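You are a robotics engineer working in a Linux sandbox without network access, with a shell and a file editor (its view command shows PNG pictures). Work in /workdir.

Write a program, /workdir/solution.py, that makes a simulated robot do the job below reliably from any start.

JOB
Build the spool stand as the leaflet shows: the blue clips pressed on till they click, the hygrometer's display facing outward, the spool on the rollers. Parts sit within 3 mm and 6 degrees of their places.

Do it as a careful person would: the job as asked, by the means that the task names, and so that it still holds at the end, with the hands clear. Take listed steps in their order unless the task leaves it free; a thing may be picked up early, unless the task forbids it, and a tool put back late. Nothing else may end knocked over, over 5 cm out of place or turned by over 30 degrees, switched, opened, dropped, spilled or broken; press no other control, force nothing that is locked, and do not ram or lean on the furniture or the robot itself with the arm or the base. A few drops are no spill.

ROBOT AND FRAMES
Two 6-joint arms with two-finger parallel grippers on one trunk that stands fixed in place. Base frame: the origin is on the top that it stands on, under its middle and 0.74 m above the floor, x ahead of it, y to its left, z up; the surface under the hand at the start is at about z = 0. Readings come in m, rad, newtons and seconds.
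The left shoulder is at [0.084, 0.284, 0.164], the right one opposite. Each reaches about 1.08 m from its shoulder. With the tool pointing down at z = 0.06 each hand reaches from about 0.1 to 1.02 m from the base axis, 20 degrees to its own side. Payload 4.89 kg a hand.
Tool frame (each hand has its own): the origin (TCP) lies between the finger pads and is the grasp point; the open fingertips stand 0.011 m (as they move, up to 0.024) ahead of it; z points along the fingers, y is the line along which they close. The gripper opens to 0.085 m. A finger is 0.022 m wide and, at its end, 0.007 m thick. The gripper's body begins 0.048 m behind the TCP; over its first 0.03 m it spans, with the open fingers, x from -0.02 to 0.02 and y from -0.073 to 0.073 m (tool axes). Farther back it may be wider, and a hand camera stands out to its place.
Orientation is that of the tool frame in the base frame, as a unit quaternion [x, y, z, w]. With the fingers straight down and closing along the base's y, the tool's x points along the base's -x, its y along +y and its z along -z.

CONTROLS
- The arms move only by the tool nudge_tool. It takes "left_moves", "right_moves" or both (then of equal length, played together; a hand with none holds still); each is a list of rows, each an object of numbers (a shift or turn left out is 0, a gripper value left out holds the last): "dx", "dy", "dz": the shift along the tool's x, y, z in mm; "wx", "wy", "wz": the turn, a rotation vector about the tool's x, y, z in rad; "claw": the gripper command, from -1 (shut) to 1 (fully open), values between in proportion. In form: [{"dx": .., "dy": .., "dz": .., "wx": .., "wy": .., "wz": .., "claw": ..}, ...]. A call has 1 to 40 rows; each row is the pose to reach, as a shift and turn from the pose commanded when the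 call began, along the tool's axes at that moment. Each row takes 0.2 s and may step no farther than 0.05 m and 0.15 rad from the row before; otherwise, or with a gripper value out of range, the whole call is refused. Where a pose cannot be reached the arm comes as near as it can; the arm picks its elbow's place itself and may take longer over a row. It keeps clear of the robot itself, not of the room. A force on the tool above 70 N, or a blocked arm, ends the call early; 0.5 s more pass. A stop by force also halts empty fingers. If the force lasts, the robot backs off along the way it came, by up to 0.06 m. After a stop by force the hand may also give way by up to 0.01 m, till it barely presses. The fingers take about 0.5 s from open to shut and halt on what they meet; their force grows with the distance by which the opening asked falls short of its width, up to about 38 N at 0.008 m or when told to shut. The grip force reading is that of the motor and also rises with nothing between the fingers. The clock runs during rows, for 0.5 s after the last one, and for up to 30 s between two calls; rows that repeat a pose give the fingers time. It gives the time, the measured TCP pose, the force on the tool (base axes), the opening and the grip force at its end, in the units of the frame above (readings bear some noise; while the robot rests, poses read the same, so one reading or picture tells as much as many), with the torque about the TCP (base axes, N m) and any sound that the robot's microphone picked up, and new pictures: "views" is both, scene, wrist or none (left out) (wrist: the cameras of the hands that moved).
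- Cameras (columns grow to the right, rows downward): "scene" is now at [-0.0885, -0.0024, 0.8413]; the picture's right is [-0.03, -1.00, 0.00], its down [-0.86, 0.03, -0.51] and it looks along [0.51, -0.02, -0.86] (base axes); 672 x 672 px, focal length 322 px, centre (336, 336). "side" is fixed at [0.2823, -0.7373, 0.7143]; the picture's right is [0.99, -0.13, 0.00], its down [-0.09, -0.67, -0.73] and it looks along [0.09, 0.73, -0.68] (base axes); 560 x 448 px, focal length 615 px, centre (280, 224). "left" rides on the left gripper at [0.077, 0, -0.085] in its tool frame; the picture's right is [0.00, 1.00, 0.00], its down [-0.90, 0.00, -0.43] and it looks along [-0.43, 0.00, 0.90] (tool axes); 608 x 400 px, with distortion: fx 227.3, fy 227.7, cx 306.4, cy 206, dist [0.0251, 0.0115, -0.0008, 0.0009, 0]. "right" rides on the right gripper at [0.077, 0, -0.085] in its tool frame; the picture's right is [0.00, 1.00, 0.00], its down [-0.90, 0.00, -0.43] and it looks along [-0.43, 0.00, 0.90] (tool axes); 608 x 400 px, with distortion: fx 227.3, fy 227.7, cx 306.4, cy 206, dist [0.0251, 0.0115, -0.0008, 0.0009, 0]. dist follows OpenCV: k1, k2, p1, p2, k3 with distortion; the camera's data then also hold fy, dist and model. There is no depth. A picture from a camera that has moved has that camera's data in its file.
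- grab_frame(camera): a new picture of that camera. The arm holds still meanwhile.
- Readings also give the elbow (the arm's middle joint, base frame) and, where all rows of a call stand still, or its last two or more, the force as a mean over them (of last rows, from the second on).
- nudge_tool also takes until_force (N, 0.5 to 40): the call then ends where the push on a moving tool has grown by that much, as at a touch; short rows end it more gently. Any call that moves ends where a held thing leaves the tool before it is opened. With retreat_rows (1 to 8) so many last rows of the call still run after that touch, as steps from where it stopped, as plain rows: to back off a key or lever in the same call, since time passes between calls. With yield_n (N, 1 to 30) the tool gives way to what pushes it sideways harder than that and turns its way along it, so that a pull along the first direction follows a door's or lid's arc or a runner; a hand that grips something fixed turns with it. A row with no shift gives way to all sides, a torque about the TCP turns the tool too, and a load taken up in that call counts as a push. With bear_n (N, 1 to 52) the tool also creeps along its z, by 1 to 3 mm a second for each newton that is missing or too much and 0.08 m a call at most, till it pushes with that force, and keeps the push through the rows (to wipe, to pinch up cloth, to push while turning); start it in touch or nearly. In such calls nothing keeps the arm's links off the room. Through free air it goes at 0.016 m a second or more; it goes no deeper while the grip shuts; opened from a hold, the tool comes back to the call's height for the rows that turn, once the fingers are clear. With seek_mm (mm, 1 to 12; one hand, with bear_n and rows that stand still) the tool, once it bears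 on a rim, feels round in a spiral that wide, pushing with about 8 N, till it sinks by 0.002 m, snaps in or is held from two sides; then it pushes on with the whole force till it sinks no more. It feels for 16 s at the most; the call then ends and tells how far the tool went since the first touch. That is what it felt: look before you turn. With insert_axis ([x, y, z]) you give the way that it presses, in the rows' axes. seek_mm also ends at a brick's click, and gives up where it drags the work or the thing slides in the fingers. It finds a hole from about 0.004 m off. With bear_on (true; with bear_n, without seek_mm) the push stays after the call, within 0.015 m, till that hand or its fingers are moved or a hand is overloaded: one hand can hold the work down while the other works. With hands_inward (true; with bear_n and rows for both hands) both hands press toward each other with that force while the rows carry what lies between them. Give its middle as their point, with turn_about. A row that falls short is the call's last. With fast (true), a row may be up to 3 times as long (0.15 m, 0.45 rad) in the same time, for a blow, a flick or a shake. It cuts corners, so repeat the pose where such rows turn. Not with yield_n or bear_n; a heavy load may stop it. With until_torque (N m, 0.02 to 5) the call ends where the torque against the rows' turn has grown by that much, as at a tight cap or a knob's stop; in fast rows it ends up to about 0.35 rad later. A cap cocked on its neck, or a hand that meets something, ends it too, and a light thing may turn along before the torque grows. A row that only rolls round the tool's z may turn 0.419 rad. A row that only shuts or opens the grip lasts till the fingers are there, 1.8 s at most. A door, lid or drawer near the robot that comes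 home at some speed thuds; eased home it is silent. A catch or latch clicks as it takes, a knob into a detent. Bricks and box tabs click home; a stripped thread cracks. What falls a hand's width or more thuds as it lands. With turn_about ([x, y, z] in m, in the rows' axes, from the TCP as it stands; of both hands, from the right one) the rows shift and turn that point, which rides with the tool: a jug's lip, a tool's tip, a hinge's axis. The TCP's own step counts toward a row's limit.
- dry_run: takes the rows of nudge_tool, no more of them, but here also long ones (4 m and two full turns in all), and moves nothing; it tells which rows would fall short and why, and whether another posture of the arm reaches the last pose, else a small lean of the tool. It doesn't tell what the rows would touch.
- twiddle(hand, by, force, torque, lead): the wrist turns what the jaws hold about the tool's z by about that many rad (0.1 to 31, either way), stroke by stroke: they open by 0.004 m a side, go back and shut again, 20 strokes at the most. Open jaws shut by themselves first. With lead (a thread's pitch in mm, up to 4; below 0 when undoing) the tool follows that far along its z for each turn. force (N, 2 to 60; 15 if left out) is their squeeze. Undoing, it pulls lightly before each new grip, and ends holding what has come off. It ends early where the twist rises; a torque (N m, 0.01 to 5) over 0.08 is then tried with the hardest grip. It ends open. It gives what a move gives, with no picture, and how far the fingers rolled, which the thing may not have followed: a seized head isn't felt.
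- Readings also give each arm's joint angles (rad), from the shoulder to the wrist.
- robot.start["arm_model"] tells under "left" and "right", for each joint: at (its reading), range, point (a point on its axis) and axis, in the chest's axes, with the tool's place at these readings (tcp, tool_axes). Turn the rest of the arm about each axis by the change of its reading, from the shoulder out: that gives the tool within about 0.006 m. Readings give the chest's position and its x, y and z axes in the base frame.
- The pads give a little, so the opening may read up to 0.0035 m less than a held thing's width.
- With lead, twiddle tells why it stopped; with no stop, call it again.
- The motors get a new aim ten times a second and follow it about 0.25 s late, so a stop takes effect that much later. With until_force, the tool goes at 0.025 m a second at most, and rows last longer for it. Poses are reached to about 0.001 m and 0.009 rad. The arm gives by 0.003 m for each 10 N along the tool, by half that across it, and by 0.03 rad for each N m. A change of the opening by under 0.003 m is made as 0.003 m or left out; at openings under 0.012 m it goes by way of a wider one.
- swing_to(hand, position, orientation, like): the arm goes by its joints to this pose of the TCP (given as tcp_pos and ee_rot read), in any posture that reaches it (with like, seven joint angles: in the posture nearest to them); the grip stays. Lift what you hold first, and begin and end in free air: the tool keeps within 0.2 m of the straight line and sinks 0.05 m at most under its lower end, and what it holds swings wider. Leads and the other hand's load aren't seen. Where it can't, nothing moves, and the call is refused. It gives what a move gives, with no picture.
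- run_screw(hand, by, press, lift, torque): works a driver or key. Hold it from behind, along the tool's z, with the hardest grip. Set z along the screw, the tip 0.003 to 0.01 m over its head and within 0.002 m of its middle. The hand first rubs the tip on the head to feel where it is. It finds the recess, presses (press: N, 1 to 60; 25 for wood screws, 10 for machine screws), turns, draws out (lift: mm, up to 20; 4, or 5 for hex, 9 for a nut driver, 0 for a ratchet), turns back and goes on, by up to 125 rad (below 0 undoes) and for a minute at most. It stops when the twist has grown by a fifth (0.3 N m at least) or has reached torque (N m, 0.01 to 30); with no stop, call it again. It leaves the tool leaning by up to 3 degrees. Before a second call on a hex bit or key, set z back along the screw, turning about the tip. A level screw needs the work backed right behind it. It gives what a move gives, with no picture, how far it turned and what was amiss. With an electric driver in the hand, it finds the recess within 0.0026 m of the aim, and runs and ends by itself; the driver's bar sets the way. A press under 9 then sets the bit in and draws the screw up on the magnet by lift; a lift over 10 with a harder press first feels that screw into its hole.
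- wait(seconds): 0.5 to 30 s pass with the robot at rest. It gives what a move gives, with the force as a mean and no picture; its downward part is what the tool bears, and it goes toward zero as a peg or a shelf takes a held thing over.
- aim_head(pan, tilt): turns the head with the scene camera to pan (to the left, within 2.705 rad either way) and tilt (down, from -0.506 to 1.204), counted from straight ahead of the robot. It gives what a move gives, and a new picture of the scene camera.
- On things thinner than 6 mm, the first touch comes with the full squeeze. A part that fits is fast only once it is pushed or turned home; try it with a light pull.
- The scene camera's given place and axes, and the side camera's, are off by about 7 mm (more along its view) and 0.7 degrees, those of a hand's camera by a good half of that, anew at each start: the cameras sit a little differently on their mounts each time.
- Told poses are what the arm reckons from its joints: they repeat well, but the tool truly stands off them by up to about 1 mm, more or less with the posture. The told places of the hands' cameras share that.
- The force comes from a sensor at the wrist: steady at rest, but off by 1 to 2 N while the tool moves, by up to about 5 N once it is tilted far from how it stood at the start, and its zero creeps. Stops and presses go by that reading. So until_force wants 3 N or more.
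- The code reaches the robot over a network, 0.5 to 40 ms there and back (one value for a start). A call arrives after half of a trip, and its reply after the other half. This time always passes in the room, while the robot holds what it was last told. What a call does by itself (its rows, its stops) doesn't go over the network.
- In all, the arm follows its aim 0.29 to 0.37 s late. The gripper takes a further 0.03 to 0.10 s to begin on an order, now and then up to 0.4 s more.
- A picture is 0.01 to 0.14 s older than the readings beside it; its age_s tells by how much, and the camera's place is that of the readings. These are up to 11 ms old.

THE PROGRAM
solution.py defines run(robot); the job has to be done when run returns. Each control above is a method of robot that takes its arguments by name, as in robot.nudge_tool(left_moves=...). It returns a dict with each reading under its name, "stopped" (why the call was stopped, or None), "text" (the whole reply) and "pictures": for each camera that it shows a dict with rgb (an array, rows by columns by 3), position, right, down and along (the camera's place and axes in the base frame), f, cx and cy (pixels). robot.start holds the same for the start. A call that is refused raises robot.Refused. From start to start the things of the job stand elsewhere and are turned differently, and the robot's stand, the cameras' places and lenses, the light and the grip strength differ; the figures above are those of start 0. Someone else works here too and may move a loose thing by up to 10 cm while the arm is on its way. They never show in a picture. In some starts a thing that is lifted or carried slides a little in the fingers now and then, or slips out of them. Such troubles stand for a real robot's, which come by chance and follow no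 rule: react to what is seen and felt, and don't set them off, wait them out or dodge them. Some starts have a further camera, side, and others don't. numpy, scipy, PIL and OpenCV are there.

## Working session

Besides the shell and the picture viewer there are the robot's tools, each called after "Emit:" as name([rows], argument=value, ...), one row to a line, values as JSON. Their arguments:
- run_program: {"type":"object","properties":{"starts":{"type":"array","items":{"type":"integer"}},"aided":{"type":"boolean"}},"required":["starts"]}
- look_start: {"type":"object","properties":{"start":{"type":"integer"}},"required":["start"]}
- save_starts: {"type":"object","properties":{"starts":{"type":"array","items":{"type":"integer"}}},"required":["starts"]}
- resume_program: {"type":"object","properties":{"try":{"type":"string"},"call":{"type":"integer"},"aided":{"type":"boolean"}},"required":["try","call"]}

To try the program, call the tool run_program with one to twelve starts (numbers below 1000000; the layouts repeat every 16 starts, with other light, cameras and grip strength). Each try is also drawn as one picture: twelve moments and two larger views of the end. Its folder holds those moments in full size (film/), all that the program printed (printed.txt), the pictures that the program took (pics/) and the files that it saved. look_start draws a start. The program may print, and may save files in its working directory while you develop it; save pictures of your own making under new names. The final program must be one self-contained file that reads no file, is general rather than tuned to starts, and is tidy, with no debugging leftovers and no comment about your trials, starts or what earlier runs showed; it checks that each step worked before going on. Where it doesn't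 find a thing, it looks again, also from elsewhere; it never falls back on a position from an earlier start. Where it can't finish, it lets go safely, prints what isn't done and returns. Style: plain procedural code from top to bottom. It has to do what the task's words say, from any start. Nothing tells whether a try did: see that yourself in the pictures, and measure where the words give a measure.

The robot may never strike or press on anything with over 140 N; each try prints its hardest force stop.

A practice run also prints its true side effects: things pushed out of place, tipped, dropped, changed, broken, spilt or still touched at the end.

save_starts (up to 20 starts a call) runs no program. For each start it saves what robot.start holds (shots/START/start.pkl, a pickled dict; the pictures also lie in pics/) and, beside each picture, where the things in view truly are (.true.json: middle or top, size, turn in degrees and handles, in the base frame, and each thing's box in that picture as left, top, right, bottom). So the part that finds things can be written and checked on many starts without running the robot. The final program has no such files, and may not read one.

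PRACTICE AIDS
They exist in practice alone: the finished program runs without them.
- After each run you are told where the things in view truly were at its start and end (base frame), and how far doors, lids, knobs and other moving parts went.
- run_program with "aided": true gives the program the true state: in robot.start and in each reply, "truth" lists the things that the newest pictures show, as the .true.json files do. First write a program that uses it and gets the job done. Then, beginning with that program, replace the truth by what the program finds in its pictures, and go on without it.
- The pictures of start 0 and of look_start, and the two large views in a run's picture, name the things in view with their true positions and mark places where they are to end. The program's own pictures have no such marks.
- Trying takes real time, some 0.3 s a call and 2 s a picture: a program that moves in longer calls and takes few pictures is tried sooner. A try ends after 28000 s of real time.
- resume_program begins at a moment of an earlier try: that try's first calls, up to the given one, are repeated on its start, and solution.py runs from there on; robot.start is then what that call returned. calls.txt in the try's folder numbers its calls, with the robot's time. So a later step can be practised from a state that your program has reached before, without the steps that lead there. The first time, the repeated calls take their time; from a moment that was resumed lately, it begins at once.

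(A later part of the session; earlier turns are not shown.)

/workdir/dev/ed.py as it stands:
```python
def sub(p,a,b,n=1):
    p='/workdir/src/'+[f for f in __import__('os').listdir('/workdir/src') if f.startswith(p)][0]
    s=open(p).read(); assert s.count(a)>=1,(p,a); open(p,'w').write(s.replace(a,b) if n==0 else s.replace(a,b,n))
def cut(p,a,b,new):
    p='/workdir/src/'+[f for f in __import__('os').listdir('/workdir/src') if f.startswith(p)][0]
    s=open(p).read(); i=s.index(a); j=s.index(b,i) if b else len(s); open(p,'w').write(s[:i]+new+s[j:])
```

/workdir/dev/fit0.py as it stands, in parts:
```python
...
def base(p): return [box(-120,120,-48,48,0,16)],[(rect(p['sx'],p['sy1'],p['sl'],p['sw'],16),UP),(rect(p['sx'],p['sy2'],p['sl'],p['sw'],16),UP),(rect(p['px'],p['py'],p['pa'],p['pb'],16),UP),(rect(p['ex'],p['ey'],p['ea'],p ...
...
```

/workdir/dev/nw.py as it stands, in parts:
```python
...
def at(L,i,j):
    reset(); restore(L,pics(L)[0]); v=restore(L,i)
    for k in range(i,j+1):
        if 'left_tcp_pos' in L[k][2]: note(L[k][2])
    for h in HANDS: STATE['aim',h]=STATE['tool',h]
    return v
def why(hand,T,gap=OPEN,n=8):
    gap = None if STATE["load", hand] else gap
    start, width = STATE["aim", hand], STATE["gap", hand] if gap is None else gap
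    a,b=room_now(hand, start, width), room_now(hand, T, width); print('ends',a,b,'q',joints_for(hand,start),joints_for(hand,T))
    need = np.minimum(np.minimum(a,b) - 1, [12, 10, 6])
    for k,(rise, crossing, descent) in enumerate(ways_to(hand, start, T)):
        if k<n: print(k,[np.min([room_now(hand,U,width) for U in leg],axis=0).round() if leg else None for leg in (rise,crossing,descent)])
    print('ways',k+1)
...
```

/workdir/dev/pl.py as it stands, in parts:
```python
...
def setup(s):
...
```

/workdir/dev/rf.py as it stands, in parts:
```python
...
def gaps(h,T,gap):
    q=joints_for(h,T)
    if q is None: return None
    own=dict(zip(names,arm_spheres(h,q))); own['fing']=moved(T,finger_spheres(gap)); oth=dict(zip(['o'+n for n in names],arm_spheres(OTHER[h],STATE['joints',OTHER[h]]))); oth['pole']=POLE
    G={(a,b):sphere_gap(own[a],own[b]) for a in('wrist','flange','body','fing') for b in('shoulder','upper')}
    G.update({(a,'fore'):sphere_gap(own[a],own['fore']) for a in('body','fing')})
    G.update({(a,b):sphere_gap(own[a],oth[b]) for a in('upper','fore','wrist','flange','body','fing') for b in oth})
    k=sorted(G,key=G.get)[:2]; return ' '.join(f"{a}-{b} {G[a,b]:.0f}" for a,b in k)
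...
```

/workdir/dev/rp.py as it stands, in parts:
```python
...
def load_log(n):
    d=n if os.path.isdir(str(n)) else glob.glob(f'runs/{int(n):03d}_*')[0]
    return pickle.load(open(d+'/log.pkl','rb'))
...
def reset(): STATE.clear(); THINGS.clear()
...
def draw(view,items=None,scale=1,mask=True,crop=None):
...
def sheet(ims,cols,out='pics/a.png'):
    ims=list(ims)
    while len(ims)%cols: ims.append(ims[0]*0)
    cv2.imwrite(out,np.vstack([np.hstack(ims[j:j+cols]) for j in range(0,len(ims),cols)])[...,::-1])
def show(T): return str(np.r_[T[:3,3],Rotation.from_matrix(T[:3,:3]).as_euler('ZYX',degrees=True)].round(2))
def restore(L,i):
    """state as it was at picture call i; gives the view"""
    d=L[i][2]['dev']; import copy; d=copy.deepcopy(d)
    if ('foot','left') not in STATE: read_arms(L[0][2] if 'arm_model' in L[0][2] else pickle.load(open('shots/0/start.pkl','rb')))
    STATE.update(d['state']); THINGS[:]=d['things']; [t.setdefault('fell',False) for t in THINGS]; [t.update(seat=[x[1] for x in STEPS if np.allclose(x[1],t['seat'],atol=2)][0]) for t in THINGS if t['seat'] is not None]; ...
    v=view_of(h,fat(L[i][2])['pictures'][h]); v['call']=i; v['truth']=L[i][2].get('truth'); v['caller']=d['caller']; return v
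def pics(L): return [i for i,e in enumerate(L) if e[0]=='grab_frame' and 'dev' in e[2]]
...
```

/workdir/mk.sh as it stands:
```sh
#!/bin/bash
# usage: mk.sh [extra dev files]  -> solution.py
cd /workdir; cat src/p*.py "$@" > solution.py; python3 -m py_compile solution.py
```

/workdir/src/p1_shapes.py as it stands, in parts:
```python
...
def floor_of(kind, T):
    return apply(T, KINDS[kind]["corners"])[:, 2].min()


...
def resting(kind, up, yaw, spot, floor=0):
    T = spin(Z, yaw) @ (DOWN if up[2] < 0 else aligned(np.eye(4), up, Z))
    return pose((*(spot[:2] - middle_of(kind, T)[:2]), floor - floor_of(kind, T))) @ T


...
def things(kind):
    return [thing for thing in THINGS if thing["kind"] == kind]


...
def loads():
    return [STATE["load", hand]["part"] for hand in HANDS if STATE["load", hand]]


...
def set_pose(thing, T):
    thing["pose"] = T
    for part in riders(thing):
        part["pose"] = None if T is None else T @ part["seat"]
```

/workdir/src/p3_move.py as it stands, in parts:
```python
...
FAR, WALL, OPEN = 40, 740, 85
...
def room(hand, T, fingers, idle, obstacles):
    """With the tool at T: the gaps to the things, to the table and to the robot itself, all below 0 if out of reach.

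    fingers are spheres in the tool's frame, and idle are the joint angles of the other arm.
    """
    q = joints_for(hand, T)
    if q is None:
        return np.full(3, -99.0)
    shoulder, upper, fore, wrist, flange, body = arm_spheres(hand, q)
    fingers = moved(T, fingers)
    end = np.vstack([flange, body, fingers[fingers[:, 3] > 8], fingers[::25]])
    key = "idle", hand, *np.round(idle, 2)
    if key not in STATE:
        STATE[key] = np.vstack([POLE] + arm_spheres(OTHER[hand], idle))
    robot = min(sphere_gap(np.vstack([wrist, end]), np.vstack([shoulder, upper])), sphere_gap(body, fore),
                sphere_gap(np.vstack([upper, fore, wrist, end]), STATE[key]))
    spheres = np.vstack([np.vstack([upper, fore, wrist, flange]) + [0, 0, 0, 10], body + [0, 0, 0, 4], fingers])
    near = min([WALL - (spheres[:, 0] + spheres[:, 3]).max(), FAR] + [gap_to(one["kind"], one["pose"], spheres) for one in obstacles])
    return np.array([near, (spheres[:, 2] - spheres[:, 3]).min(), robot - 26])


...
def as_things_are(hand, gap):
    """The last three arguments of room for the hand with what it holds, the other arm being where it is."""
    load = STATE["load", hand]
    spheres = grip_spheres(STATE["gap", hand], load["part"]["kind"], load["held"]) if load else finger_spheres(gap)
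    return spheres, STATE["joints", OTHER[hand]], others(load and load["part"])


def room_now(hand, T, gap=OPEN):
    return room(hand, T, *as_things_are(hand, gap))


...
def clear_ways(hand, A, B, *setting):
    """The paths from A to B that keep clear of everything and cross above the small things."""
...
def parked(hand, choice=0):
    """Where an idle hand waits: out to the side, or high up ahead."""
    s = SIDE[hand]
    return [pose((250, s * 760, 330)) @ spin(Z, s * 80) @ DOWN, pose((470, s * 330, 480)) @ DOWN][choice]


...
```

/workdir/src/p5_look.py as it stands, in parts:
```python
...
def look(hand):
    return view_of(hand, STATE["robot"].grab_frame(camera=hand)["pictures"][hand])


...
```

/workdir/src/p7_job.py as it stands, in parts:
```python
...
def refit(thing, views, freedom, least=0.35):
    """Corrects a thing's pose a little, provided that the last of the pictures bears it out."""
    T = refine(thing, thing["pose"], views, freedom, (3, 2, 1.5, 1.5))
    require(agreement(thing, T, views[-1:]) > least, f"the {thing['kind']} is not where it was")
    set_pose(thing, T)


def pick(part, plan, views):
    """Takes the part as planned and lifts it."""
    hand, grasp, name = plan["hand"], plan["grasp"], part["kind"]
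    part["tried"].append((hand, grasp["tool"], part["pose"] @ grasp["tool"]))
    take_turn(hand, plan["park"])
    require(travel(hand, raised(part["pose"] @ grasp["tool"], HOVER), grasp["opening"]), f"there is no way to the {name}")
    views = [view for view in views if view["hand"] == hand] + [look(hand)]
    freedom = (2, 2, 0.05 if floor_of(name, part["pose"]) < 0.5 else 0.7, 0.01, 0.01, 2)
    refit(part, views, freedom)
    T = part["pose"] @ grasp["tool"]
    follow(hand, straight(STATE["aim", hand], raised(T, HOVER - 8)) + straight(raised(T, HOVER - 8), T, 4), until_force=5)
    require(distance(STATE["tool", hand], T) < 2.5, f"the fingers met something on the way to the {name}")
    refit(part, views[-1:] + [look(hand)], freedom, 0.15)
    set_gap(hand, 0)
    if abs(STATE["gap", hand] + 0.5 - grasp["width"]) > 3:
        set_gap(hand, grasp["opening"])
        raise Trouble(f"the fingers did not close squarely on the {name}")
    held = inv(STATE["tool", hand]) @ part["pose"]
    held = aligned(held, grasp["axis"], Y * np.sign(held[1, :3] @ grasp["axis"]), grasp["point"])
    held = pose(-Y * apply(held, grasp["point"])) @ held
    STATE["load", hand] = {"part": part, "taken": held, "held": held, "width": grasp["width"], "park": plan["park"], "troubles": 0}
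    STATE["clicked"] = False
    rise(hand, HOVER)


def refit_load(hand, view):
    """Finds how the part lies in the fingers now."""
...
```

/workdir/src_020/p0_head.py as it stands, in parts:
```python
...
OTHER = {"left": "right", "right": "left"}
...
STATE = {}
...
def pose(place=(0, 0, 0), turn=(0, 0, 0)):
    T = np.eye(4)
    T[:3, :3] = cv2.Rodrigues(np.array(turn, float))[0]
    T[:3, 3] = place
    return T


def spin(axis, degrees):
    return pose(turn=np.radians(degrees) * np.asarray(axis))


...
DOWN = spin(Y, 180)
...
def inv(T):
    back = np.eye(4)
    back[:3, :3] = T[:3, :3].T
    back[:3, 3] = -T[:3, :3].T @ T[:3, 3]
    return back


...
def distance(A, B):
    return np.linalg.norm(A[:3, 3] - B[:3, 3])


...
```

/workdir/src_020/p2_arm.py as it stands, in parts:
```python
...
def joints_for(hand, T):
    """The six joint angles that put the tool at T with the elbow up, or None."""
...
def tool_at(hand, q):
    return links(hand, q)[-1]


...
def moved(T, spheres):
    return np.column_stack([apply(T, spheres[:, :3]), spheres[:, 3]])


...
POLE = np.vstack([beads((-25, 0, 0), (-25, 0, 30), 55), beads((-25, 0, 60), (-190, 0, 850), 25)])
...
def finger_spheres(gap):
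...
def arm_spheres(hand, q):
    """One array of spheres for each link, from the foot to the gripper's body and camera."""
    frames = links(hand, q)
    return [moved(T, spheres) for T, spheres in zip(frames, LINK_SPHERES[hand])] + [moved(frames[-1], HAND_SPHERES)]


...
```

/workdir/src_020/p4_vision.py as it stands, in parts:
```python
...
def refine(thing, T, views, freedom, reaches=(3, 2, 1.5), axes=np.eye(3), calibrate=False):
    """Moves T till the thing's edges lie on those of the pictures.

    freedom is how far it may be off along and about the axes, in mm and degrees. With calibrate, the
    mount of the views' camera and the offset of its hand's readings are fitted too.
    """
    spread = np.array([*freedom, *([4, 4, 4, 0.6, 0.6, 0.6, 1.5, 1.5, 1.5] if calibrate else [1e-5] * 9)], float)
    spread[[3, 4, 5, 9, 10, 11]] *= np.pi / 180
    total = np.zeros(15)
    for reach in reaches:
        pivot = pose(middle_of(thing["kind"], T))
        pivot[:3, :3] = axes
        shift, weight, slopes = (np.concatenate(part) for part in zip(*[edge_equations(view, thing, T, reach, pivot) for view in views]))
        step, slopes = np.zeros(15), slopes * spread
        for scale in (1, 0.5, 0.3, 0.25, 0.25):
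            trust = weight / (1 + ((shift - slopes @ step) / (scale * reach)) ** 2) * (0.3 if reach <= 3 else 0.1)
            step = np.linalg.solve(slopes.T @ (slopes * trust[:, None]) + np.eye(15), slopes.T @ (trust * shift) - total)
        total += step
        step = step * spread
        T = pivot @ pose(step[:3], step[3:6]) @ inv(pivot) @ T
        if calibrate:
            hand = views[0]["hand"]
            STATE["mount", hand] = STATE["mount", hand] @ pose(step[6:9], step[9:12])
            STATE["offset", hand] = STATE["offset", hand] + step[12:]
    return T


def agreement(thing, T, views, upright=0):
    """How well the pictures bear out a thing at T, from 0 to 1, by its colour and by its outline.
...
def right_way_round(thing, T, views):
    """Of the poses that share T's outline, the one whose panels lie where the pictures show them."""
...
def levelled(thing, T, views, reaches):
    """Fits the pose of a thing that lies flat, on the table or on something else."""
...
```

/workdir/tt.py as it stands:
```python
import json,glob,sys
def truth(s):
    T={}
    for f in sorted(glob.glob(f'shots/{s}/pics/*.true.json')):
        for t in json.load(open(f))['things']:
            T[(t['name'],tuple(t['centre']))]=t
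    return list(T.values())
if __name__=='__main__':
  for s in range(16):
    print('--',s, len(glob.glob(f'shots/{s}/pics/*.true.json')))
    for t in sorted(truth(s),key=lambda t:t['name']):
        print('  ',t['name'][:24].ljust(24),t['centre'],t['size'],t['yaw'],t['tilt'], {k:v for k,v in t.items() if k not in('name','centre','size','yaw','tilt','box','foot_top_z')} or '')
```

```bash
cd /workdir && cp -r src src_023 && python3 - <<'E'
exec(open('/workdir/dev/ed.py').read())
sub('p4','[4, 4, 4, 0.6, 0.6, 0.6, 1.5, 1.5, 1.5]','[4, 4, 5, 0.6, 0.6, 0.6, 1.5, 1.5, 0.15]')
E
cat > dev/cz.py <<'E'
exec(open('/workdir/dev/rp.py').read())
import warnings,re,copy; warnings.simplefilter('ignore')
def recal(L,T):
    cal={}; bp=None
    for l in T:
        m=re.match(r'(\d+) calib (\w+) True',l)
        if m:
            i=int(m[1]); h=m[2]; P=[p for p in pics(L) if p<=i][-6:]
            views=[restore(L,p) for p in P]; base=things('base')[0]
            U=base['pose'] if bp is None else bp; first=bp is None
            for reaches in ((12, 8, 5), (5, 3, 2), (2, 1.5, 1.5)):
                U = right_way_round(base, U, views)
                U = refine(base, U, views, (10, 10, 0.01, 0.01, 0.01, 5) if first else (0.5, 0.5, 0.01, 0.01, 0.01, 1), reaches, calibrate=True)
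            bp=U; cal[h]=(STATE['mount',h].copy(),STATE['offset',h].copy())
    return cal
def view_with(L,i,cal):
    d=L[i][2]['dev']['state']; keep=copy.deepcopy({k:d[k] for k in d if k[0] in('mount','offset','tool')})
    if cal:
        for h in cal:
            d['tool',h]=pose(cal[h][1]-d['offset',h])@d['tool',h]; d['mount',h],d['offset',h]=cal[h]
    v=restore(L,i); d.update(keep); return v
if __name__=='__main__':
  for d in sys.argv[1:]:
    L=load_log(d); T=open(d+'/dev.txt').read().splitlines(); reset(); restore(L,pics(L)[0]); cal=recal(L,T); P=pics(L)
    print(d,{h[0]:(cal[h][0][:3,3].round(1),cal[h][1].round(1)) for h in cal})
    for l in T:
        m=re.match(r'(\d+) plan clip \(',l)
        if m:
            i=int(m[1]); ins=[p for p in P if p<=i][-2:]; pk=[p for p in P if p>i][:2]
            if [L[p][2]['dev']['caller'] for p in pk]!=['pick','pick']: continue
            out=[]
            for c,fr in ((None,(2,2,.05)),(cal,(2,2,.05)),(cal,(1,1,.4))):
                V=[view_with(L,p,c) for p in ins+pk]; 
                part=min([t for t in things('clip') if t['pose'] is not None],key=lambda t:distance(t['pose'],STATE['tool',V[-1]['hand']]))
                A=levelled(part,part['pose'],V[:2],(3,3,2,1.5)); a=agreement(part,A,V[:2])
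                B=refine(part,A,[v for v in V[:3] if v['hand']==V[2]['hand']],(2,2,.05,.01,.01,2),(3,2,1.5,1.5)); b=agreement(part,B,V[2:3])
                C=refine(part,B,V[2:],(*fr,.01,.01,2),(3,2,1.5,1.5)); e=agreement(part,C,V[3:])
                out.append(f"{a:.2f} {b:.2f} {e:.2f} d{(inv(A)@C)[:3,3].round(1)}")
            print('  ',i,V[-1]['hand'][0],' | '.join(out),flush=True)
E
(python3 dev/cz.py runs/023_start19 runs/023_start16 runs/023_start18 > /tmp/c0.txt 2>&1 & python3 dev/cz.py runs/021_start22 runs/023_start31 runs/021_start12 > /tmp/c1.txt 2>&1; wait); cat /tmp/c0.txt /tmp/c1.txt
```

```text
runs/023_start19 {'r': (array([ 1.9, -4.1,  2.8]), array([ 0. , -0.1, -0. ])), 'l': (array([ 4.6,  3.8, -4.3]), array([-0.8,  0.7,  0.1]))}
   207 l 0.72 0.49 0.72 d[-0.5  0.  -0.9] | 0.72 0.79 0.72 d[-0.1  0.   0.9] | 0.72 0.79 0.72 d[-0.2 -0.1  0.9]
   252 l 0.80 0.75 0.80 d[-0.   0.  -0.5] | 0.77 0.83 0.76 d[0.1 0.  0.5] | 0.77 0.83 0.76 d[ 0.1 -0.   0.5]
   297 l 0.76 0.55 0.54 d[-0.7  0.  -2.3] | 0.75 0.79 0.54 d[-0.6  0.  -0.9] | 0.75 0.79 0.67 d[-0.5  0.4 -0.3]
   389 r 0.82 0.84 0.80 d[-0.1  0.   0.9] | 0.82 0.88 0.79 d[-0.1  0.   0.2] | 0.82 0.88 0.79 d[-0.1  0.   0.2]
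   432 l 0.78 0.58 0.80 d[-0.2  0.  -0.8] | 0.77 0.83 0.80 d[0.1 0.  0.7] | 0.77 0.83 0.79 d[ 0.1 -0.   0.7]
runs/023_start16 {'r': (array([1.9, 0.5, 5.8]), array([-0. ,  0. , -0.1])), 'l': (array([-1.5, -1.2,  2.9]), array([ 1.9, -0.5, -0. ]))}
   198 l 0.89 0.78 0.82 d[-0.5 -0.   1. ] | 0.89 0.82 0.83 d[-0.5 -0.   0.5] | 0.89 0.82 0.83 d[-0.5 -0.1  0.5]
   228 l 0.87 0.82 0.86 d[0.1 0.  0.6] | 0.87 0.85 0.86 d[0.1 0.  0.1] | 0.87 0.85 0.87 d[0.1 0.  0.1]
   279 l 0.87 0.86 0.88 d[-0.3 -0.   0.8] | 0.87 0.94 0.88 d[-0.3 -0.   0.4] | 0.87 0.94 0.88 d[-0.3  0.   0.4]
   312 l 0.90 0.82 0.69 d[-0.4  0.   0.1] | 0.90 0.83 0.69 d[-0.3  0.  -0.2] | 0.90 0.83 0.70 d[-0.3  0.3  0.1]
   344 l 0.83 0.85 0.81 d[ 0.  -0.   0.8] | 0.83 0.87 0.81 d[ 0.  -0.   0.4] | 0.83 0.87 0.81 d[ 0.  -0.   0.3]
runs/023_start18 {'r': (array([ 0.2, -0.6, -0.8]), array([-0. ,  0. , -0.2])), 'l': (array([ 0.2,  3. , -2.6]), array([-1.1, -0.2,  0. ]))}
   181 l 0.86 0.89 0.91 d[-0.1  0.   0.1] | 0.86 0.87 0.91 d[-0.1  0.   0.4] | 0.86 0.87 0.91 d[-0.1  0.   0.4]
   214 l 0.89 0.85 0.88 d[ 0.2 -0.   0. ] | 0.89 0.87 0.88 d[ 0.2 -0.   0.3] | 0.89 0.87 0.88 d[ 0.2 -0.   0.3]
   290 r 0.92 0.85 0.85 d[-0.2  0.  -1.3] | 0.92 0.85 0.84 d[-0.2  0.  -1.9] | 0.92 0.85 0.88 d[-0.2  0.4 -1.5]
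   328 r 0.92 0.84 0.75 d[-0.5  0.  -0.4] | 0.92 0.85 0.73 d[-0.5  0.  -1.4] | 0.92 0.85 0.78 d[-0.5  0.3 -1.1]
runs/021_start22 {'r': (array([ 3.5, -0.8, -2.8]), array([-0.1, -0. ,  0. ])), 'l': (array([-2.1,  5.9, -4.1]), array([-0.7,  0. , -0.1]))}
   244 l 0.87 0.82 0.77 d[ 0.1 -0.   0.2] | 0.89 0.90 0.80 d[ 0.2  0.  -0.6] | 0.89 0.90 0.81 d[ 0.2  0.2 -0.3]
   277 l 0.88 0.83 0.86 d[-0.1  0.   0.9] | 0.92 0.85 0.87 d[0.1 0.  0.2] | 0.92 0.85 0.87 d[ 0.1 -0.1  0.2]
   307 l 0.92 0.69 0.86 d[-0.3  0.   1.4] | 0.93 0.88 0.87 d[-0.2  0.   0.3] | 0.93 0.88 0.87 d[-0.2 -0.1  0.3]
   340 l 0.87 0.78 0.66 d[ 0.1 -0.   0.2] | 0.88 0.84 0.66 d[ 0.2  0.  -0.6] | 0.88 0.84 0.66 d[ 0.2  0.2 -0. ]
runs/023_start31 {'r': (array([-3.3,  3.5, -5.3]), array([ 0., -0.,  0.])), 'l': (array([-0.9,  2.7,  0.7]), array([ 0.4, -1. , -0. ]))}
   177 l 0.89 0.75 0.87 d[-0.3  0.   1.3] | 0.90 0.89 0.87 d[-0.2  0.   0.4] | 0.90 0.89 0.86 d[-0.2  0.   0.4]
   210 l 0.92 0.47 0.86 d[0.3 0.  1.6] | 0.91 0.81 0.86 d[0.4 0.  0.7] | 0.91 0.81 0.86 d[ 0.4 -0.   0.6]
   243 l 0.93 0.54 0.91 d[-0.2  0.   1.8] | 0.91 0.87 0.91 d[-0.3  0.   0.9] | 0.91 0.87 0.91 d[-0.3  0.   0.9]
   306 l 0.91 0.60 0.86 d[0.1 0.  1.4] | 0.92 0.91 0.86 d[0.2 0.  0.4] | 0.92 0.91 0.86 d[ 0.2 -0.   0.4]
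runs/021_start12 {'r': (array([2.9, 1.2, 2.5]), array([ 0. , -0.1, -0. ])), 'l': (array([-3.3, -3.1,  7.6]), array([1.1, 0.7, 0. ]))}
   229 l 0.83 0.88 0.80 d[ 0.1 -0.   0.4] | 0.84 0.84 0.81 d[ 0.1 -0.   0.9] | 0.84 0.84 0.79 d[0.1 0.  0.8]
   288 l 0.89 0.85 0.84 d[-0.   0.   0.5] | 0.89 0.69 0.84 d[-0.   0.   0.9] | 0.89 0.69 0.85 d[-0.  -0.   0.9]
   320 l 0.91 0.83 0.82 d[-0.2  0.   0.7] | 0.91 0.69 0.82 d[-0.2  0.   1.2] | 0.91 0.69 0.81 d[-0.2 -0.1  1.1]
   385 r 0.83 0.81 0.71 d[-0.3  0.   0.1] | 0.83 0.80 0.71 d[-0.2  0.   0. ] | 0.83 0.80 0.70 d[-0.2  0.1  0.2]
```

```bash
cd /workdir && python3 - <<'E'
exec(open('/workdir/dev/ed.py').read())
sub('p7','''    freedom = (2, 2, 0.05 if floor_of(name, part["pose"]) < 0.5 else 0.7, 0.01, 0.01, 2)
    refit(part, views, freedom)
''','''    refit(part, views, (2, 2, 0.05 if floor_of(name, part["pose"]) < 0.5 else 0.7, 0.01, 0.01, 2))
''')
sub('p7','refit(part, views[-1:] + [look(hand)], freedom, 0.15)','refit(part, views[-1:] + [look(hand)], (1, 1, 0.5, 0.01, 0.01, 2), 0.15)')
E
cat > /tmp/b.py <<'E'
exec(open('/workdir/dev/cz.py').read().split("if __name__")[0])
for d in sys.argv[1:]:
    L=load_log(d); T=open(d+'/dev.txt').read().splitlines(); reset(); restore(L,pics(L)[0]); cal=recal(L,T); P=[p for p in pics(L) if L[p][2]['dev']['caller']=='line_up']
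    B=None; ims=[]
    for p in P:
        v=view_with(L,p,cal); base=things('base')[0]; old=base['pose']; B=old if B is None else B
        k=loads()[0]['kind']; set_pose(base,B); refit_load(v['hand'],v); B=refine(base,B,[v],(1,1,.01,.01,.01,.5),(3,2,1.5,1.5)); 
        print(d[-7:],p,v['hand'][0],k,show(B),round(agreement(base,B,[v]),2),[l[12:] for l in T if l.startswith(f'{p}   refit base')])
        if k=='pod': ims.append(draw(v,[(base,B),(loads()[0],loads()[0]['pose'])],scale=2,mask=False))
    sheet(ims,1)
E
python3 /tmp/b.py runs/023_start19 runs/023_start31
```

```text
start19 131 l frame [341.17   8.77  -0.   -85.37   0.     0.  ] 0.85 ['base [341.1   9.2  -0.  -85.4   0.    0. ] 0.86 ']
start19 152 l frame [341.49   8.92  -0.   -85.33   0.     0.  ] 0.76 ['base [341.4   9.3  -0.  -85.4   0.    0. ] 0.76 ']
start19 174 l roller [341.47   9.25  -0.   -85.46   0.     0.  ] 0.86 ['base [341.2   9.3  -0.  -85.5   0.    0. ] 0.86 ']
start19 196 l roller [341.73   9.38  -0.   -85.45   0.     0.  ] 0.85 ['base [341.3   9.4  -0.  -85.5   0.    0. ] 0.85 ']
start19 220 l clip [340.77   8.96   0.   -85.37   0.     0.  ] 0.76 ['base [341.8   9.    0.  -85.4   0.    0. ] 0.73 ']
start19 263 l clip [341.43   9.99   0.   -85.28   0.     0.  ] 0.79 ['base [342.8  10.3   0.  -85.3   0.    0. ] 0.74 ']
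start19 308 l clip [341.85   9.04   0.   -85.39   0.     0.  ] 0.83 ['base [341.7   9.6   0.  -84.9   0.    0. ] 0.69 ']
start19 400 r clip [341.74   9.12   0.   -85.48   0.     0.  ] 0.69 ['base [341.1   9.1   0.  -85.4   0.    0. ] 0.71 ']
start19 444 l clip [341.73   8.86   0.   -85.3    0.     0.  ] 0.88 ['base [340.4   8.9   0.  -85.4   0.    0. ] 0.85 ']
start19 494 l pod [341.85   8.9    0.   -85.49   0.     0.  ] 0.85 ['base [341.3   8.9   0.  -85.6   0.    0. ] 0.84 ']
start19 529 r hygrometer [341.32   9.04   0.   -85.34   0.     0.  ] 0.78 ['base [341.2   9.    0.  -85.3   0.    0. ] 0.79 ']
start19 562 r eye [341.2    9.18   0.   -85.21   0.     0.  ] 0.76 ['base [341.2   9.1   0.  -85.2   0.    0. ] 0.76 ']
start19 587 r spool [341.32   8.92   0.   -85.1    0.     0.  ] 0.71 ['base [341.3   9.    0.  -85.1   0.    0. ] 0.71 ']
start31 101 l frame [ 400.3   -31.39    0.   -125.88    0.      0.  ] 0.91 ['base [ 400.6  -31.2    0.  -125.9    0.     0. ] 0.91 ']
start31 122 l frame [ 400.6   -31.28    0.   -126.19    0.      0.  ] 0.88 ['base [ 400.6  -31.5    0.  -126.1    0.     0. ] 0.88 ']
start31 144 l roller [ 400.77  -31.38    0.   -126.06    0.      0.  ] 0.88 ['base [ 401.   -31.6    0.  -126.     0.     0. ] 0.89 ']
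start31 166 l roller [ 401.32  -31.62    0.   -126.      0.      0.  ] 0.87 ['base [ 401.6  -31.8    0.  -126.     0.     0. ] 0.87 ']
start31 189 l clip [ 400.13  -30.81    0.   -125.95    0.      0.  ] 0.89 ['base [ 399.4  -30.    -0.  -126.     0.     0. ] 0.89 ']
start31 223 l clip [ 400.19  -31.49    0.   -125.97    0.      0.  ] 0.88 ['base [ 399.1  -30.9   -0.  -126.     0.     0. ] 0.89 ']
start31 254 l clip [ 400.02  -30.89    0.   -125.92    0.      0.  ] 0.84 ['base [ 399.   -30.1   -0.  -126.     0.     0. ] 0.84 ']
start31 319 l clip [ 400.17  -31.26    0.   -125.92    0.      0.  ] 0.85 ['base [ 399.1  -30.6   -0.  -125.9    0.     0. ] 0.86 ']
start31 348 l pod [ 401.24  -32.      0.   -126.12    0.      0.  ] 0.81 ['base [ 400.6  -31.5   -0.  -125.4    0.     0. ] 0.6 ']
start31 446 l hygrometer [ 400.81  -31.13    0.   -125.87    0.      0.  ] 0.81 ['base [ 400.6  -31.2   -0.  -125.7    0.     0. ] 0.83 ']
start31 476 r eye [ 401.55  -31.31   -0.   -125.94    0.      0.  ] 0.81 ['base [ 401.5  -31.3   -0.  -125.9    0.     0. ] 0.81 ']
start31 497 r spool [ 401.99  -30.68   -0.   -125.85    0.      0.  ] 0.83 ['base [ 402.   -30.6   -0.  -125.9    0.     0. ] 0.81 ']
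```

View /workdir/pics/a.png

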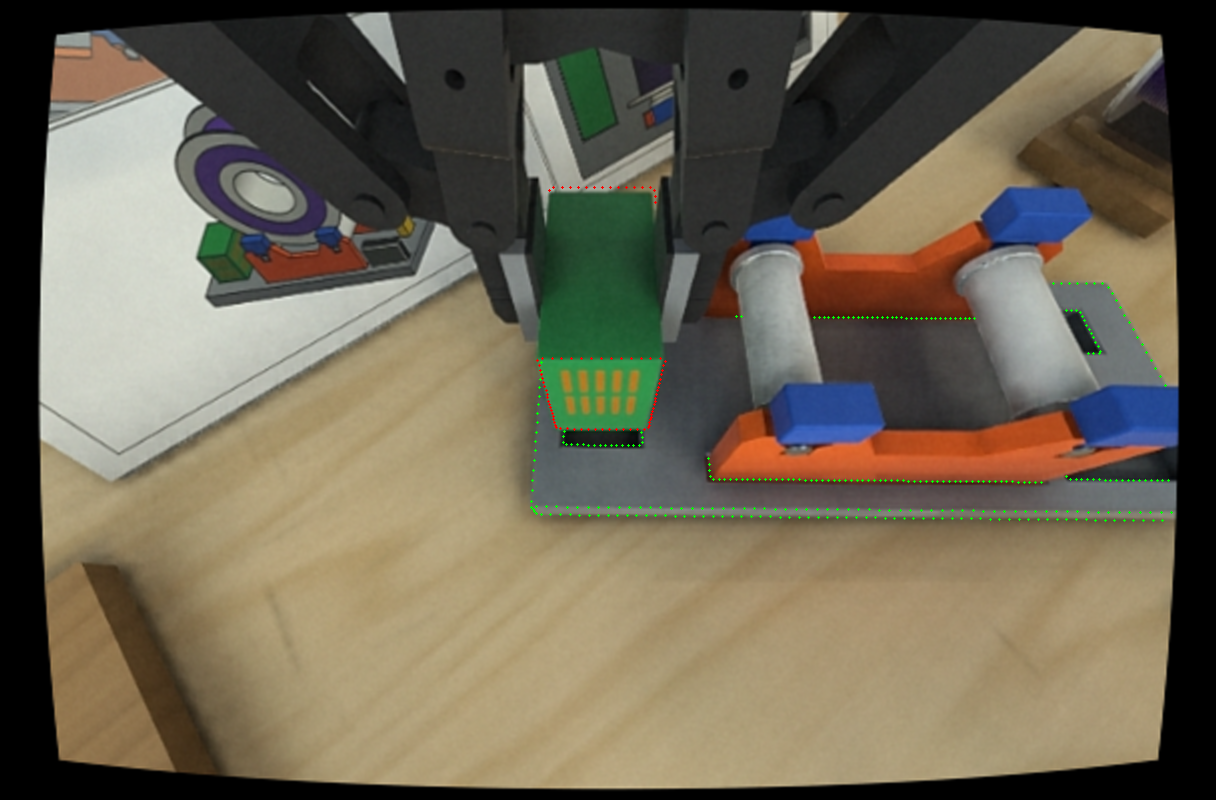

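```bash
cd /workdir && python3 - <<'E'
exec(open('/workdir/dev/ed.py').read())
sub('p3','''        STATE[key] = np.vstack([POLE] + arm_spheres(OTHER[hand], idle))
''','''        spread = finger_spheres(OPEN)
        STATE[key] = np.vstack([POLE, *arm_spheres(OTHER[hand], idle), moved(tool_at(OTHER[hand], idle), spread[spread[:, 3] > 4])])
''')
sub('p7','T = refine(thing, thing["pose"], views, freedom, (3, 2, 1.5, 1.5))','T = refine(thing, thing["pose"], views, freedom, (3, 3, 2, 1.5, 1.5))')
s=open('/workdir/dev/rf.py').read().replace("oth['pole']=POLE","oth['pole']=POLE; F=finger_spheres(OPEN); oth['ofing']=moved(STATE['tool',OTHER[h]],F[F[:,3]>4])"); open('/workdir/dev/rf.py','w').write(s)
E
python3 dev/rf.py runs/023_start29 runs/023_start31 runs/021_* runs/020_* 2>&1 | cut -c1-220
cat > /tmp/w.py <<'E'
exec(open('/workdir/dev/nw.py').read().split("if __name__")[0])
L=load_log('runs/023_start29'); at(L,335,343); STATE['load','right']=None
part=min(things('clip'),key=lambda t:distance(t['pose'],STATE['tool','right'])); set_pose(part,resting('clip',Y,180,np.array([320,439.])))
t0=time.time(); W=list(clear_ways('right',STATE['aim','right'],parked('right'),*as_things_are('right',OPEN))); print(len(W),time.time()-t0)
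why('right',parked('right'),n=12)
E
python3 /tmp/w.py
```

```text
start29 344 r uld meet the other arm 0.041 m and 0.227 rad | flange-ofing 17 wrist-ofing 41 | flange-ofing -12 wrist-ofing 24 [ 458.86  274.94  180.46 -165.55    0.05  179.88]
start29 345 r uld meet the other arm 0.022 m and 0.052 rad | flange-ofing 32 body-fore 61 | flange-ofing -2 wrist-ofing 18 [ 478.8   301.42  173.48 -117.14    0.13  179.95]
start29 346 r uld meet the other arm 0.059 m and 0.157 rad | flange-ofing 20 wrist-ofing 35 | flange-ofing -8 wrist-ofing 9 [ 501.84  278.68  189.69 -132.71    0.12  179.92]
start29 347 r uld meet the other arm 0.059 m and 0.122 rad | flange-ofing 17 wrist-ofing 42 | flange-ofing -0 wrist-ofing 36 [ 437.43  248.01  205.75 -121.43    0.11  179.95]
start29 348 r uld meet the other arm 0.05 m and 0.052 rad | flange-ofing 20 wrist-ofing 36 | flange-ofing 4 wrist-ofing 7 [ 514.38  293.1   190.2  -108.11    0.14  179.98]
start29 474 l uld meet the other arm 0.01 m and 0.035 rad | upper-owrist -4 upper-ofing 36 | upper-owrist -9 upper-ofing 27 [ 301.5   733.32  348.75 -109.41   -0.08  179.78]
start29 480 l uld meet the other arm 0.052 m and 0.209 rad | body-ofore 20 fing-ofore 26 | body-ofore 17 fing-ofore 18 [ 507.47  225.29  248.18   97.77   -0.03 -179.77]
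start31 280 r uld meet the other arm 0.064 m and 0.105 rad | flange-ofing 1 wrist-ofing 28 | flange-ofing -3 wrist-ofing 32 [411.95 299.37 180.51 -34.26   7.97 179.11]
start31 281 r uld meet the other arm 0.036 m and 0.122 rad | flange-ofing 12 wrist-ofing 47 | flange-ofing 9 wrist-ofing 46 [397.55 285.91 181.   -63.31   5.89 175.74]
start13 255 l  meet the robot's body 0.008 m and 0.14 rad | fing-shoulder 16 fing-upper 29 | fing-shoulder 11 fing-upper 24 [313.99 401.27  83.32 -66.66 -34.61 173.12]
start13 256 l  meet the robot's body 0.006 m and 0.14 rad | fing-shoulder 27 fing-upper 38 | fing-shoulder 7 fing-upper 22 [320.11 405.75  87.9  -71.8  -38.09 179.96]
_start6 396 l uld meet the other arm 0.062 m and 0.087 rad | flange-oupper 46 body-oupper 47 | flange-oupper 26 body-oupper 27 [ 164.45 -301.56   98.51   90.61   19.84  179.98]
_start6 397 l uld meet the other arm 0.006 m and 0.017 rad | fing-oshoulder 59 fing-oupper 62 | body-oupper 39 flange-oupper 42 [ 227.13 -276.42  118.12   99.9    18.56 -178.79]
_start6 400 l uld meet the other arm 0.017 m and 0.087 rad | fing-oupper 39 body-oupper 39 | flange-oupper 30 body-oupper 31 [ 195.15 -279.6   128.58  104.34   17.45 -176.72]
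_start6 401 l uld meet the other arm 0.022 m and 0.105 rad | fing-oupper 32 fing-oshoulder 47 | fing-oupper 25 fing-oshoulder 33 [ 241.15 -268.27  144.32  118.91   16.05 -173.76]
_start6 412 l uld meet the other arm 0.024 m and 0.175 rad | fing-oupper 28 fing-oshoulder 47 | fing-oupper 18 fing-oshoulder 32 [ 240.07 -257.99  152.94  132.9    12.8  -171.06]
_start8 204 l  meet the robot's body 0.004 m and 0.0 rad | fing-shoulder 61 body-fore 63 | body-shoulder 39 fing-shoulder 44 [ 131.94  239.58   63.64    0.15   14.7  -179.75]
_start8 269 l  meet the robot's body 0.001 m and 0.14 rad | fing-shoulder 28 fing-upper 39 | fing-shoulder 23 fing-upper 33 [ 140.19  241.38  157.19   28.61   19.57 -166.01]
_start9 914 r  meet the robot's body 0.003 m and 0.07 rad | fing-shoulder 24 fing-upper 33 | fing-shoulder 15 fing-upper 23 [ 232.33 -379.73  127.24   34.74    9.92  179.95]
_start9 916 r  meet the robot's body 0.008 m and 0.0 rad | fing-shoulder 22 fing-upper 30 | fing-shoulder 17 fing-upper 25 [ 232.3  -379.73  143.98   34.74    9.92  179.95]
0 2.09138822555542
ends [40.   60.82 34.86] [ 40.   100.3   34.83] q [ 1.13  1.22  0.35  1.57  1.57 -0.44] [-1.41 -0.3   1.87  1.57  1.57 -0.02]
0 [None, array([-87.,  70.,  25.]), None]
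1 [None, array([ 40.,  72., -38.]), None]
2 [None, array([  3.,  76., -18.]), None]
3 [None, array([ 32.,  77., -30.]), None]
4 [None, array([ 40.,  78., -74.]), None]
5 [None, array([ 40.,  77., -37.]), None]
6 [None, array([ 40.,  88., -28.]), None]
7 [None, array([ 40.,  83., -70.]), None]
8 [None, array([ 40.,  79., -52.]), None]
9 [None, array([ 40.,  81., -65.]), None]
10 [None, array([ 35.,  78., -37.]), None]
11 [None, array([ 40.,  83., -62.]), None]
ways 26
```

```bash
cd /workdir && cat > solution.py <<'E'
import numpy as np, cv2
def run(robot):
    ims=[robot.aim_head(pan=p,tilt=-0.05)["pictures"]["scene"]["rgb"] for p in (0.9,0,-0.9)]
    cv2.imwrite("room.png",cv2.resize(np.hstack(ims),None,fx=.5,fy=.5)[...,::-1])
E
```

```text
(no output)
```

Emit:
run_program(starts=[13,15,6], aided=true)

```text
start 13: the program ran to its end; ended at 5 s after 3 calls; force stops 0; side effects: none; picture: runs/024_start13/film.png
truly, at the start (base frame, m): stand base middle [0.336, -0.035, 0.008], turned -9.0 degrees; orange side frame middle [0.417, 0.205, 0.033], turned -90.0 degrees; white roller middle [0.347, 0.244, 0.026], turned -90.0 degrees; orange side frame middle [0.463, 0.205, 0.033], turned -90.0 degrees; white roller middle [0.347, 0.164, 0.026], turned -90.0 degrees; green desiccant pod middle [0.27, -0.21, 0.022], turned 50.0 degrees; black hygrometer middle [0.131, -0.174, 0.019], turned 66.0 degrees; yellow filament eye middle [0.29, -0.432, 0.04], turned -64.0 degrees; small sample spool middle [0.457, -0.287, 0.084], turned -107.0 degrees; blue axle clip middle [0.326, 0.386, 0.006], turned -161.0 degrees; blue axle clip middle [0.16, 0.04, 0.006], turned -174.0 degrees; blue axle clip middle [0.259, 0.382, 0.006], turned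 158.0 degrees; blue axle clip middle [0.338, -0.215, 0.006], turned -97.0 degrees; leaflet middle [0.642, -0.165, 0.133], turned -85.0 degrees; spool rest middle [0.458, -0.285, 0.01], turned -107.0 degrees; parts board middle [0.365, 0.205, 0.009], turned -90.0 degrees
truly, at the end (base frame, m): stand base middle [0.336, -0.035, 0.008], turned -9.0 degrees; orange side frame middle [0.417, 0.205, 0.033], turned -90.0 degrees; white roller middle [0.347, 0.244, 0.026], turned -90.0 degrees; orange side frame middle [0.463, 0.205, 0.033], turned -90.0 degrees; white roller middle [0.347, 0.164, 0.026], turned -90.0 degrees; green desiccant pod middle [0.27, -0.21, 0.022], turned 50.0 degrees; black hygrometer middle [0.131, -0.174, 0.019], turned 66.0 degrees; yellow filament eye middle [0.29, -0.432, 0.04], turned -64.0 degrees; small sample spool middle [0.457, -0.287, 0.084], turned -107.0 degrees; blue axle clip middle [0.326, 0.386, 0.006], turned -161.0 degrees; blue axle clip middle [0.259, 0.382, 0.006], turned 158.0 degrees; blue axle clip middle [0.338, -0.215, 0.006], turned -97.0 degrees; leaflet middle [0.642, -0.165, 0.133], turned -85.0 degrees; spool rest middle [0.458, -0.285, 0.01], turned -107.0 degrees; parts board middle [0.365, 0.205, 0.009], turned -90.0 degrees; guide rest middle [0.29, -0.432, 0.007], turned -64.0 degrees

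start 15: the program ran to its end; ended at 5 s after 3 calls; force stops 0; side effects: none; picture: runs/024_start15/film.png
truly, at the start (base frame, m): stand base middle [0.401, -0.032, 0.008], turned -126.0 degrees; orange side frame middle [0.426, 0.313, 0.033], turned -82.0 degrees; white roller middle [0.351, 0.341, 0.026], turned -82.0 degrees; orange side frame middle [0.472, 0.32, 0.033], turned -82.0 degrees; white roller middle [0.363, 0.262, 0.026], turned -82.0 degrees; green desiccant pod middle [0.189, -0.123, 0.022], turned -120.0 degrees; black hygrometer middle [0.222, -0.066, 0.019], turned -14.0 degrees; yellow filament eye middle [0.235, -0.362, 0.04], turned -94.0 degrees; small sample spool middle [0.404, -0.278, 0.084], turned -91.0 degrees; blue axle clip middle [0.395, 0.125, 0.006], turned -60.0 degrees; blue axle clip middle [0.195, 0.434, 0.006], turned -102.0 degrees; blue axle clip middle [0.225, 0.126, 0.006], turned 71.0 degrees; blue axle clip middle [0.258, 0.044, 0.006], turned -18.0 degrees; leaflet middle [0.641, 0.01, 0.133], turned -87.0 degrees; parts board middle [0.375, 0.305, 0.009], turned -82.0 degrees; spool rest middle [0.404, -0.276, 0.01], turned -91.0 degrees
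truly, at the end (base frame, m): stand base middle [0.401, -0.032, 0.008], turned -126.0 degrees; orange side frame middle [0.426, 0.313, 0.033], turned -82.0 degrees; white roller middle [0.351, 0.341, 0.026], turned -82.0 degrees; orange side frame middle [0.472, 0.32, 0.033], turned -82.0 degrees; white roller middle [0.363, 0.262, 0.026], turned -82.0 degrees; green desiccant pod middle [0.189, -0.123, 0.022], turned -120.0 degrees; black hygrometer middle [0.222, -0.066, 0.019], turned -14.0 degrees; yellow filament eye middle [0.235, -0.362, 0.04], turned -94.0 degrees; small sample spool middle [0.404, -0.278, 0.084], turned -91.0 degrees; blue axle clip middle [0.395, 0.125, 0.006], turned -60.0 degrees; blue axle clip middle [0.225, 0.126, 0.006], turned 71.0 degrees; blue axle clip middle [0.258, 0.044, 0.006], turned -18.0 degrees; leaflet middle [0.641, 0.01, 0.133], turned -87.0 degrees; parts board middle [0.375, 0.305, 0.009], turned -82.0 degrees; spool rest middle [0.404, -0.276, 0.01], turned -91.0 degrees

start 6: the program ran to its end; ended at 5 s after 3 calls; force stops 0; side effects: none; picture: runs/024_start6/film.png
truly, at the start (base frame, m): stand base middle [0.389, -0.082, 0.008], turned -179.0 degrees; orange side frame middle [0.407, 0.12, 0.033], turned -90.0 degrees; white roller middle [0.337, 0.159, 0.026], turned -90.0 degrees; orange side frame middle [0.453, 0.12, 0.033], turned -90.0 degrees; white roller middle [0.337, 0.079, 0.026], turned -90.0 degrees; green desiccant pod middle [0.167, -0.306, 0.022], turned 91.0 degrees; black hygrometer middle [0.389, -0.205, 0.019], turned -172.0 degrees; yellow filament eye middle [0.277, -0.498, 0.04], turned -91.0 degrees; small sample spool middle [0.337, -0.354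, 0.084], turned -80.0 degrees; blue axle clip middle [0.5, 0.031, 0.006], turned -129.0 degrees; blue axle clip middle [0.13, 0.187, 0.006], turned 43.0 degrees; blue axle clip middle [0.13, 0.283, 0.006], turned -25.0 degrees; blue axle clip middle [0.629, 0.118, 0.006], turned -171.0 degrees; leaflet middle [0.644, -0.131, 0.133], turned -85.0 degrees; spool rest middle [0.337, -0.352, 0.01], turned -80.0 degrees; parts board middle [0.355, 0.12, 0.009], turned -90.0 degrees
truly, at the end (base frame, m): stand base middle [0.389, -0.082, 0.008], turned -179.0 degrees; orange side frame middle [0.407, 0.12, 0.033], turned -90.0 degrees; white roller middle [0.337, 0.159, 0.026], turned -90.0 degrees; orange side frame middle [0.453, 0.12, 0.033], turned -90.0 degrees; white roller middle [0.337, 0.079, 0.026], turned -90.0 degrees; green desiccant pod middle [0.167, -0.306, 0.022], turned 91.0 degrees; black hygrometer middle [0.389, -0.205, 0.019], turned -172.0 degrees; yellow filament eye middle [0.277, -0.498, 0.04], turned -91.0 degrees; small sample spool middle [0.337, -0.354, 0.084], turned -80.0 degrees; blue axle clip middle [0.5, 0.031, 0.006], turned -129.0 degrees; blue axle clip middle [0.13, 0.187, 0.006], turned 43.0 degrees; blue axle clip middle [0.13, 0.283, 0.006], turned -25.0 degrees; blue axle clip middle [0.629, 0.118, 0.006], turned -171.0 degrees; leaflet middle [0.644, -0.131, 0.133], turned -85.0 degrees; spool rest middle [0.337, -0.352, 0.01], turned -80.0 degrees; parts board middle [0.355, 0.12, 0.009], turned -90.0 degrees
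```

```bash
cd /workdir && ./mk.sh dev/wrap.py && python3 -c "
import cv2,numpy as np,glob
cv2.imwrite('pics/a.png',np.vstack([cv2.imread(f) for f in sorted(glob.glob('runs/024_*/room.png'))]))"
```

```text
(no output)
```

View /workdir/pics/a.png

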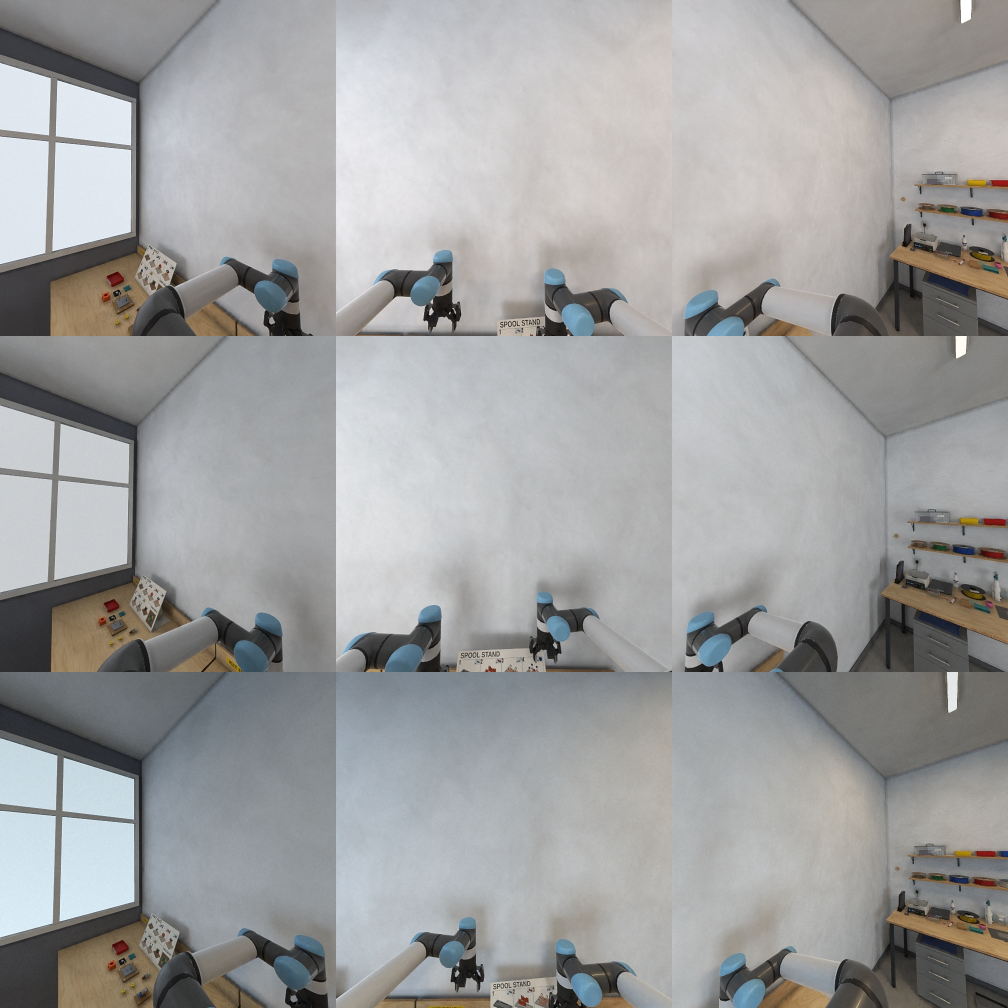

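```bash
cd /workdir && cat > /tmp/w.py <<'E'
exec(open('/workdir/dev/pl.py').read().split("if __name__")[0])
import warnings; warnings.simplefilter('ignore')
setup(13)
for P in (pose((470,330,480)),pose((470,330,640)),pose((430,400,640))):
    idle=joints_for('left',P@DOWN); STATE['joints','left']=idle; rng=np.random.default_rng(1); n=ok=0; t0=time.time(); tot=0
    while tot<150:
        T=pose((rng.uniform(180,520),rng.uniform(200,480),rng.uniform(70,100)))@spin(Z,rng.uniform(-180,180))@DOWN@spin(Y,rng.choice([0,0,20,-20,40,-40])); tot+=1
        if np.all(room_now('right',T,36)>[4,4,2]):
            n+=1; ok+=next(clear_ways('right',T,parked('right'),*as_things_are('right',OPEN)),None) is not None
    print(P[:3,3],idle,n,ok,round(time.time()-t0))
E
python3 /tmp/w.py
```

```text
[470. 330. 480.] [-0.11 -0.16  1.37  1.21  1.57 -0.11] 79 69 69
[470. 330. 640.] [-0.11  0.09  0.63  0.72  1.57 -0.11] 73 73 25
[430. 400. 640.] [-0.32 -0.03  0.76  0.73  1.57 -0.32] 63 63 19
```

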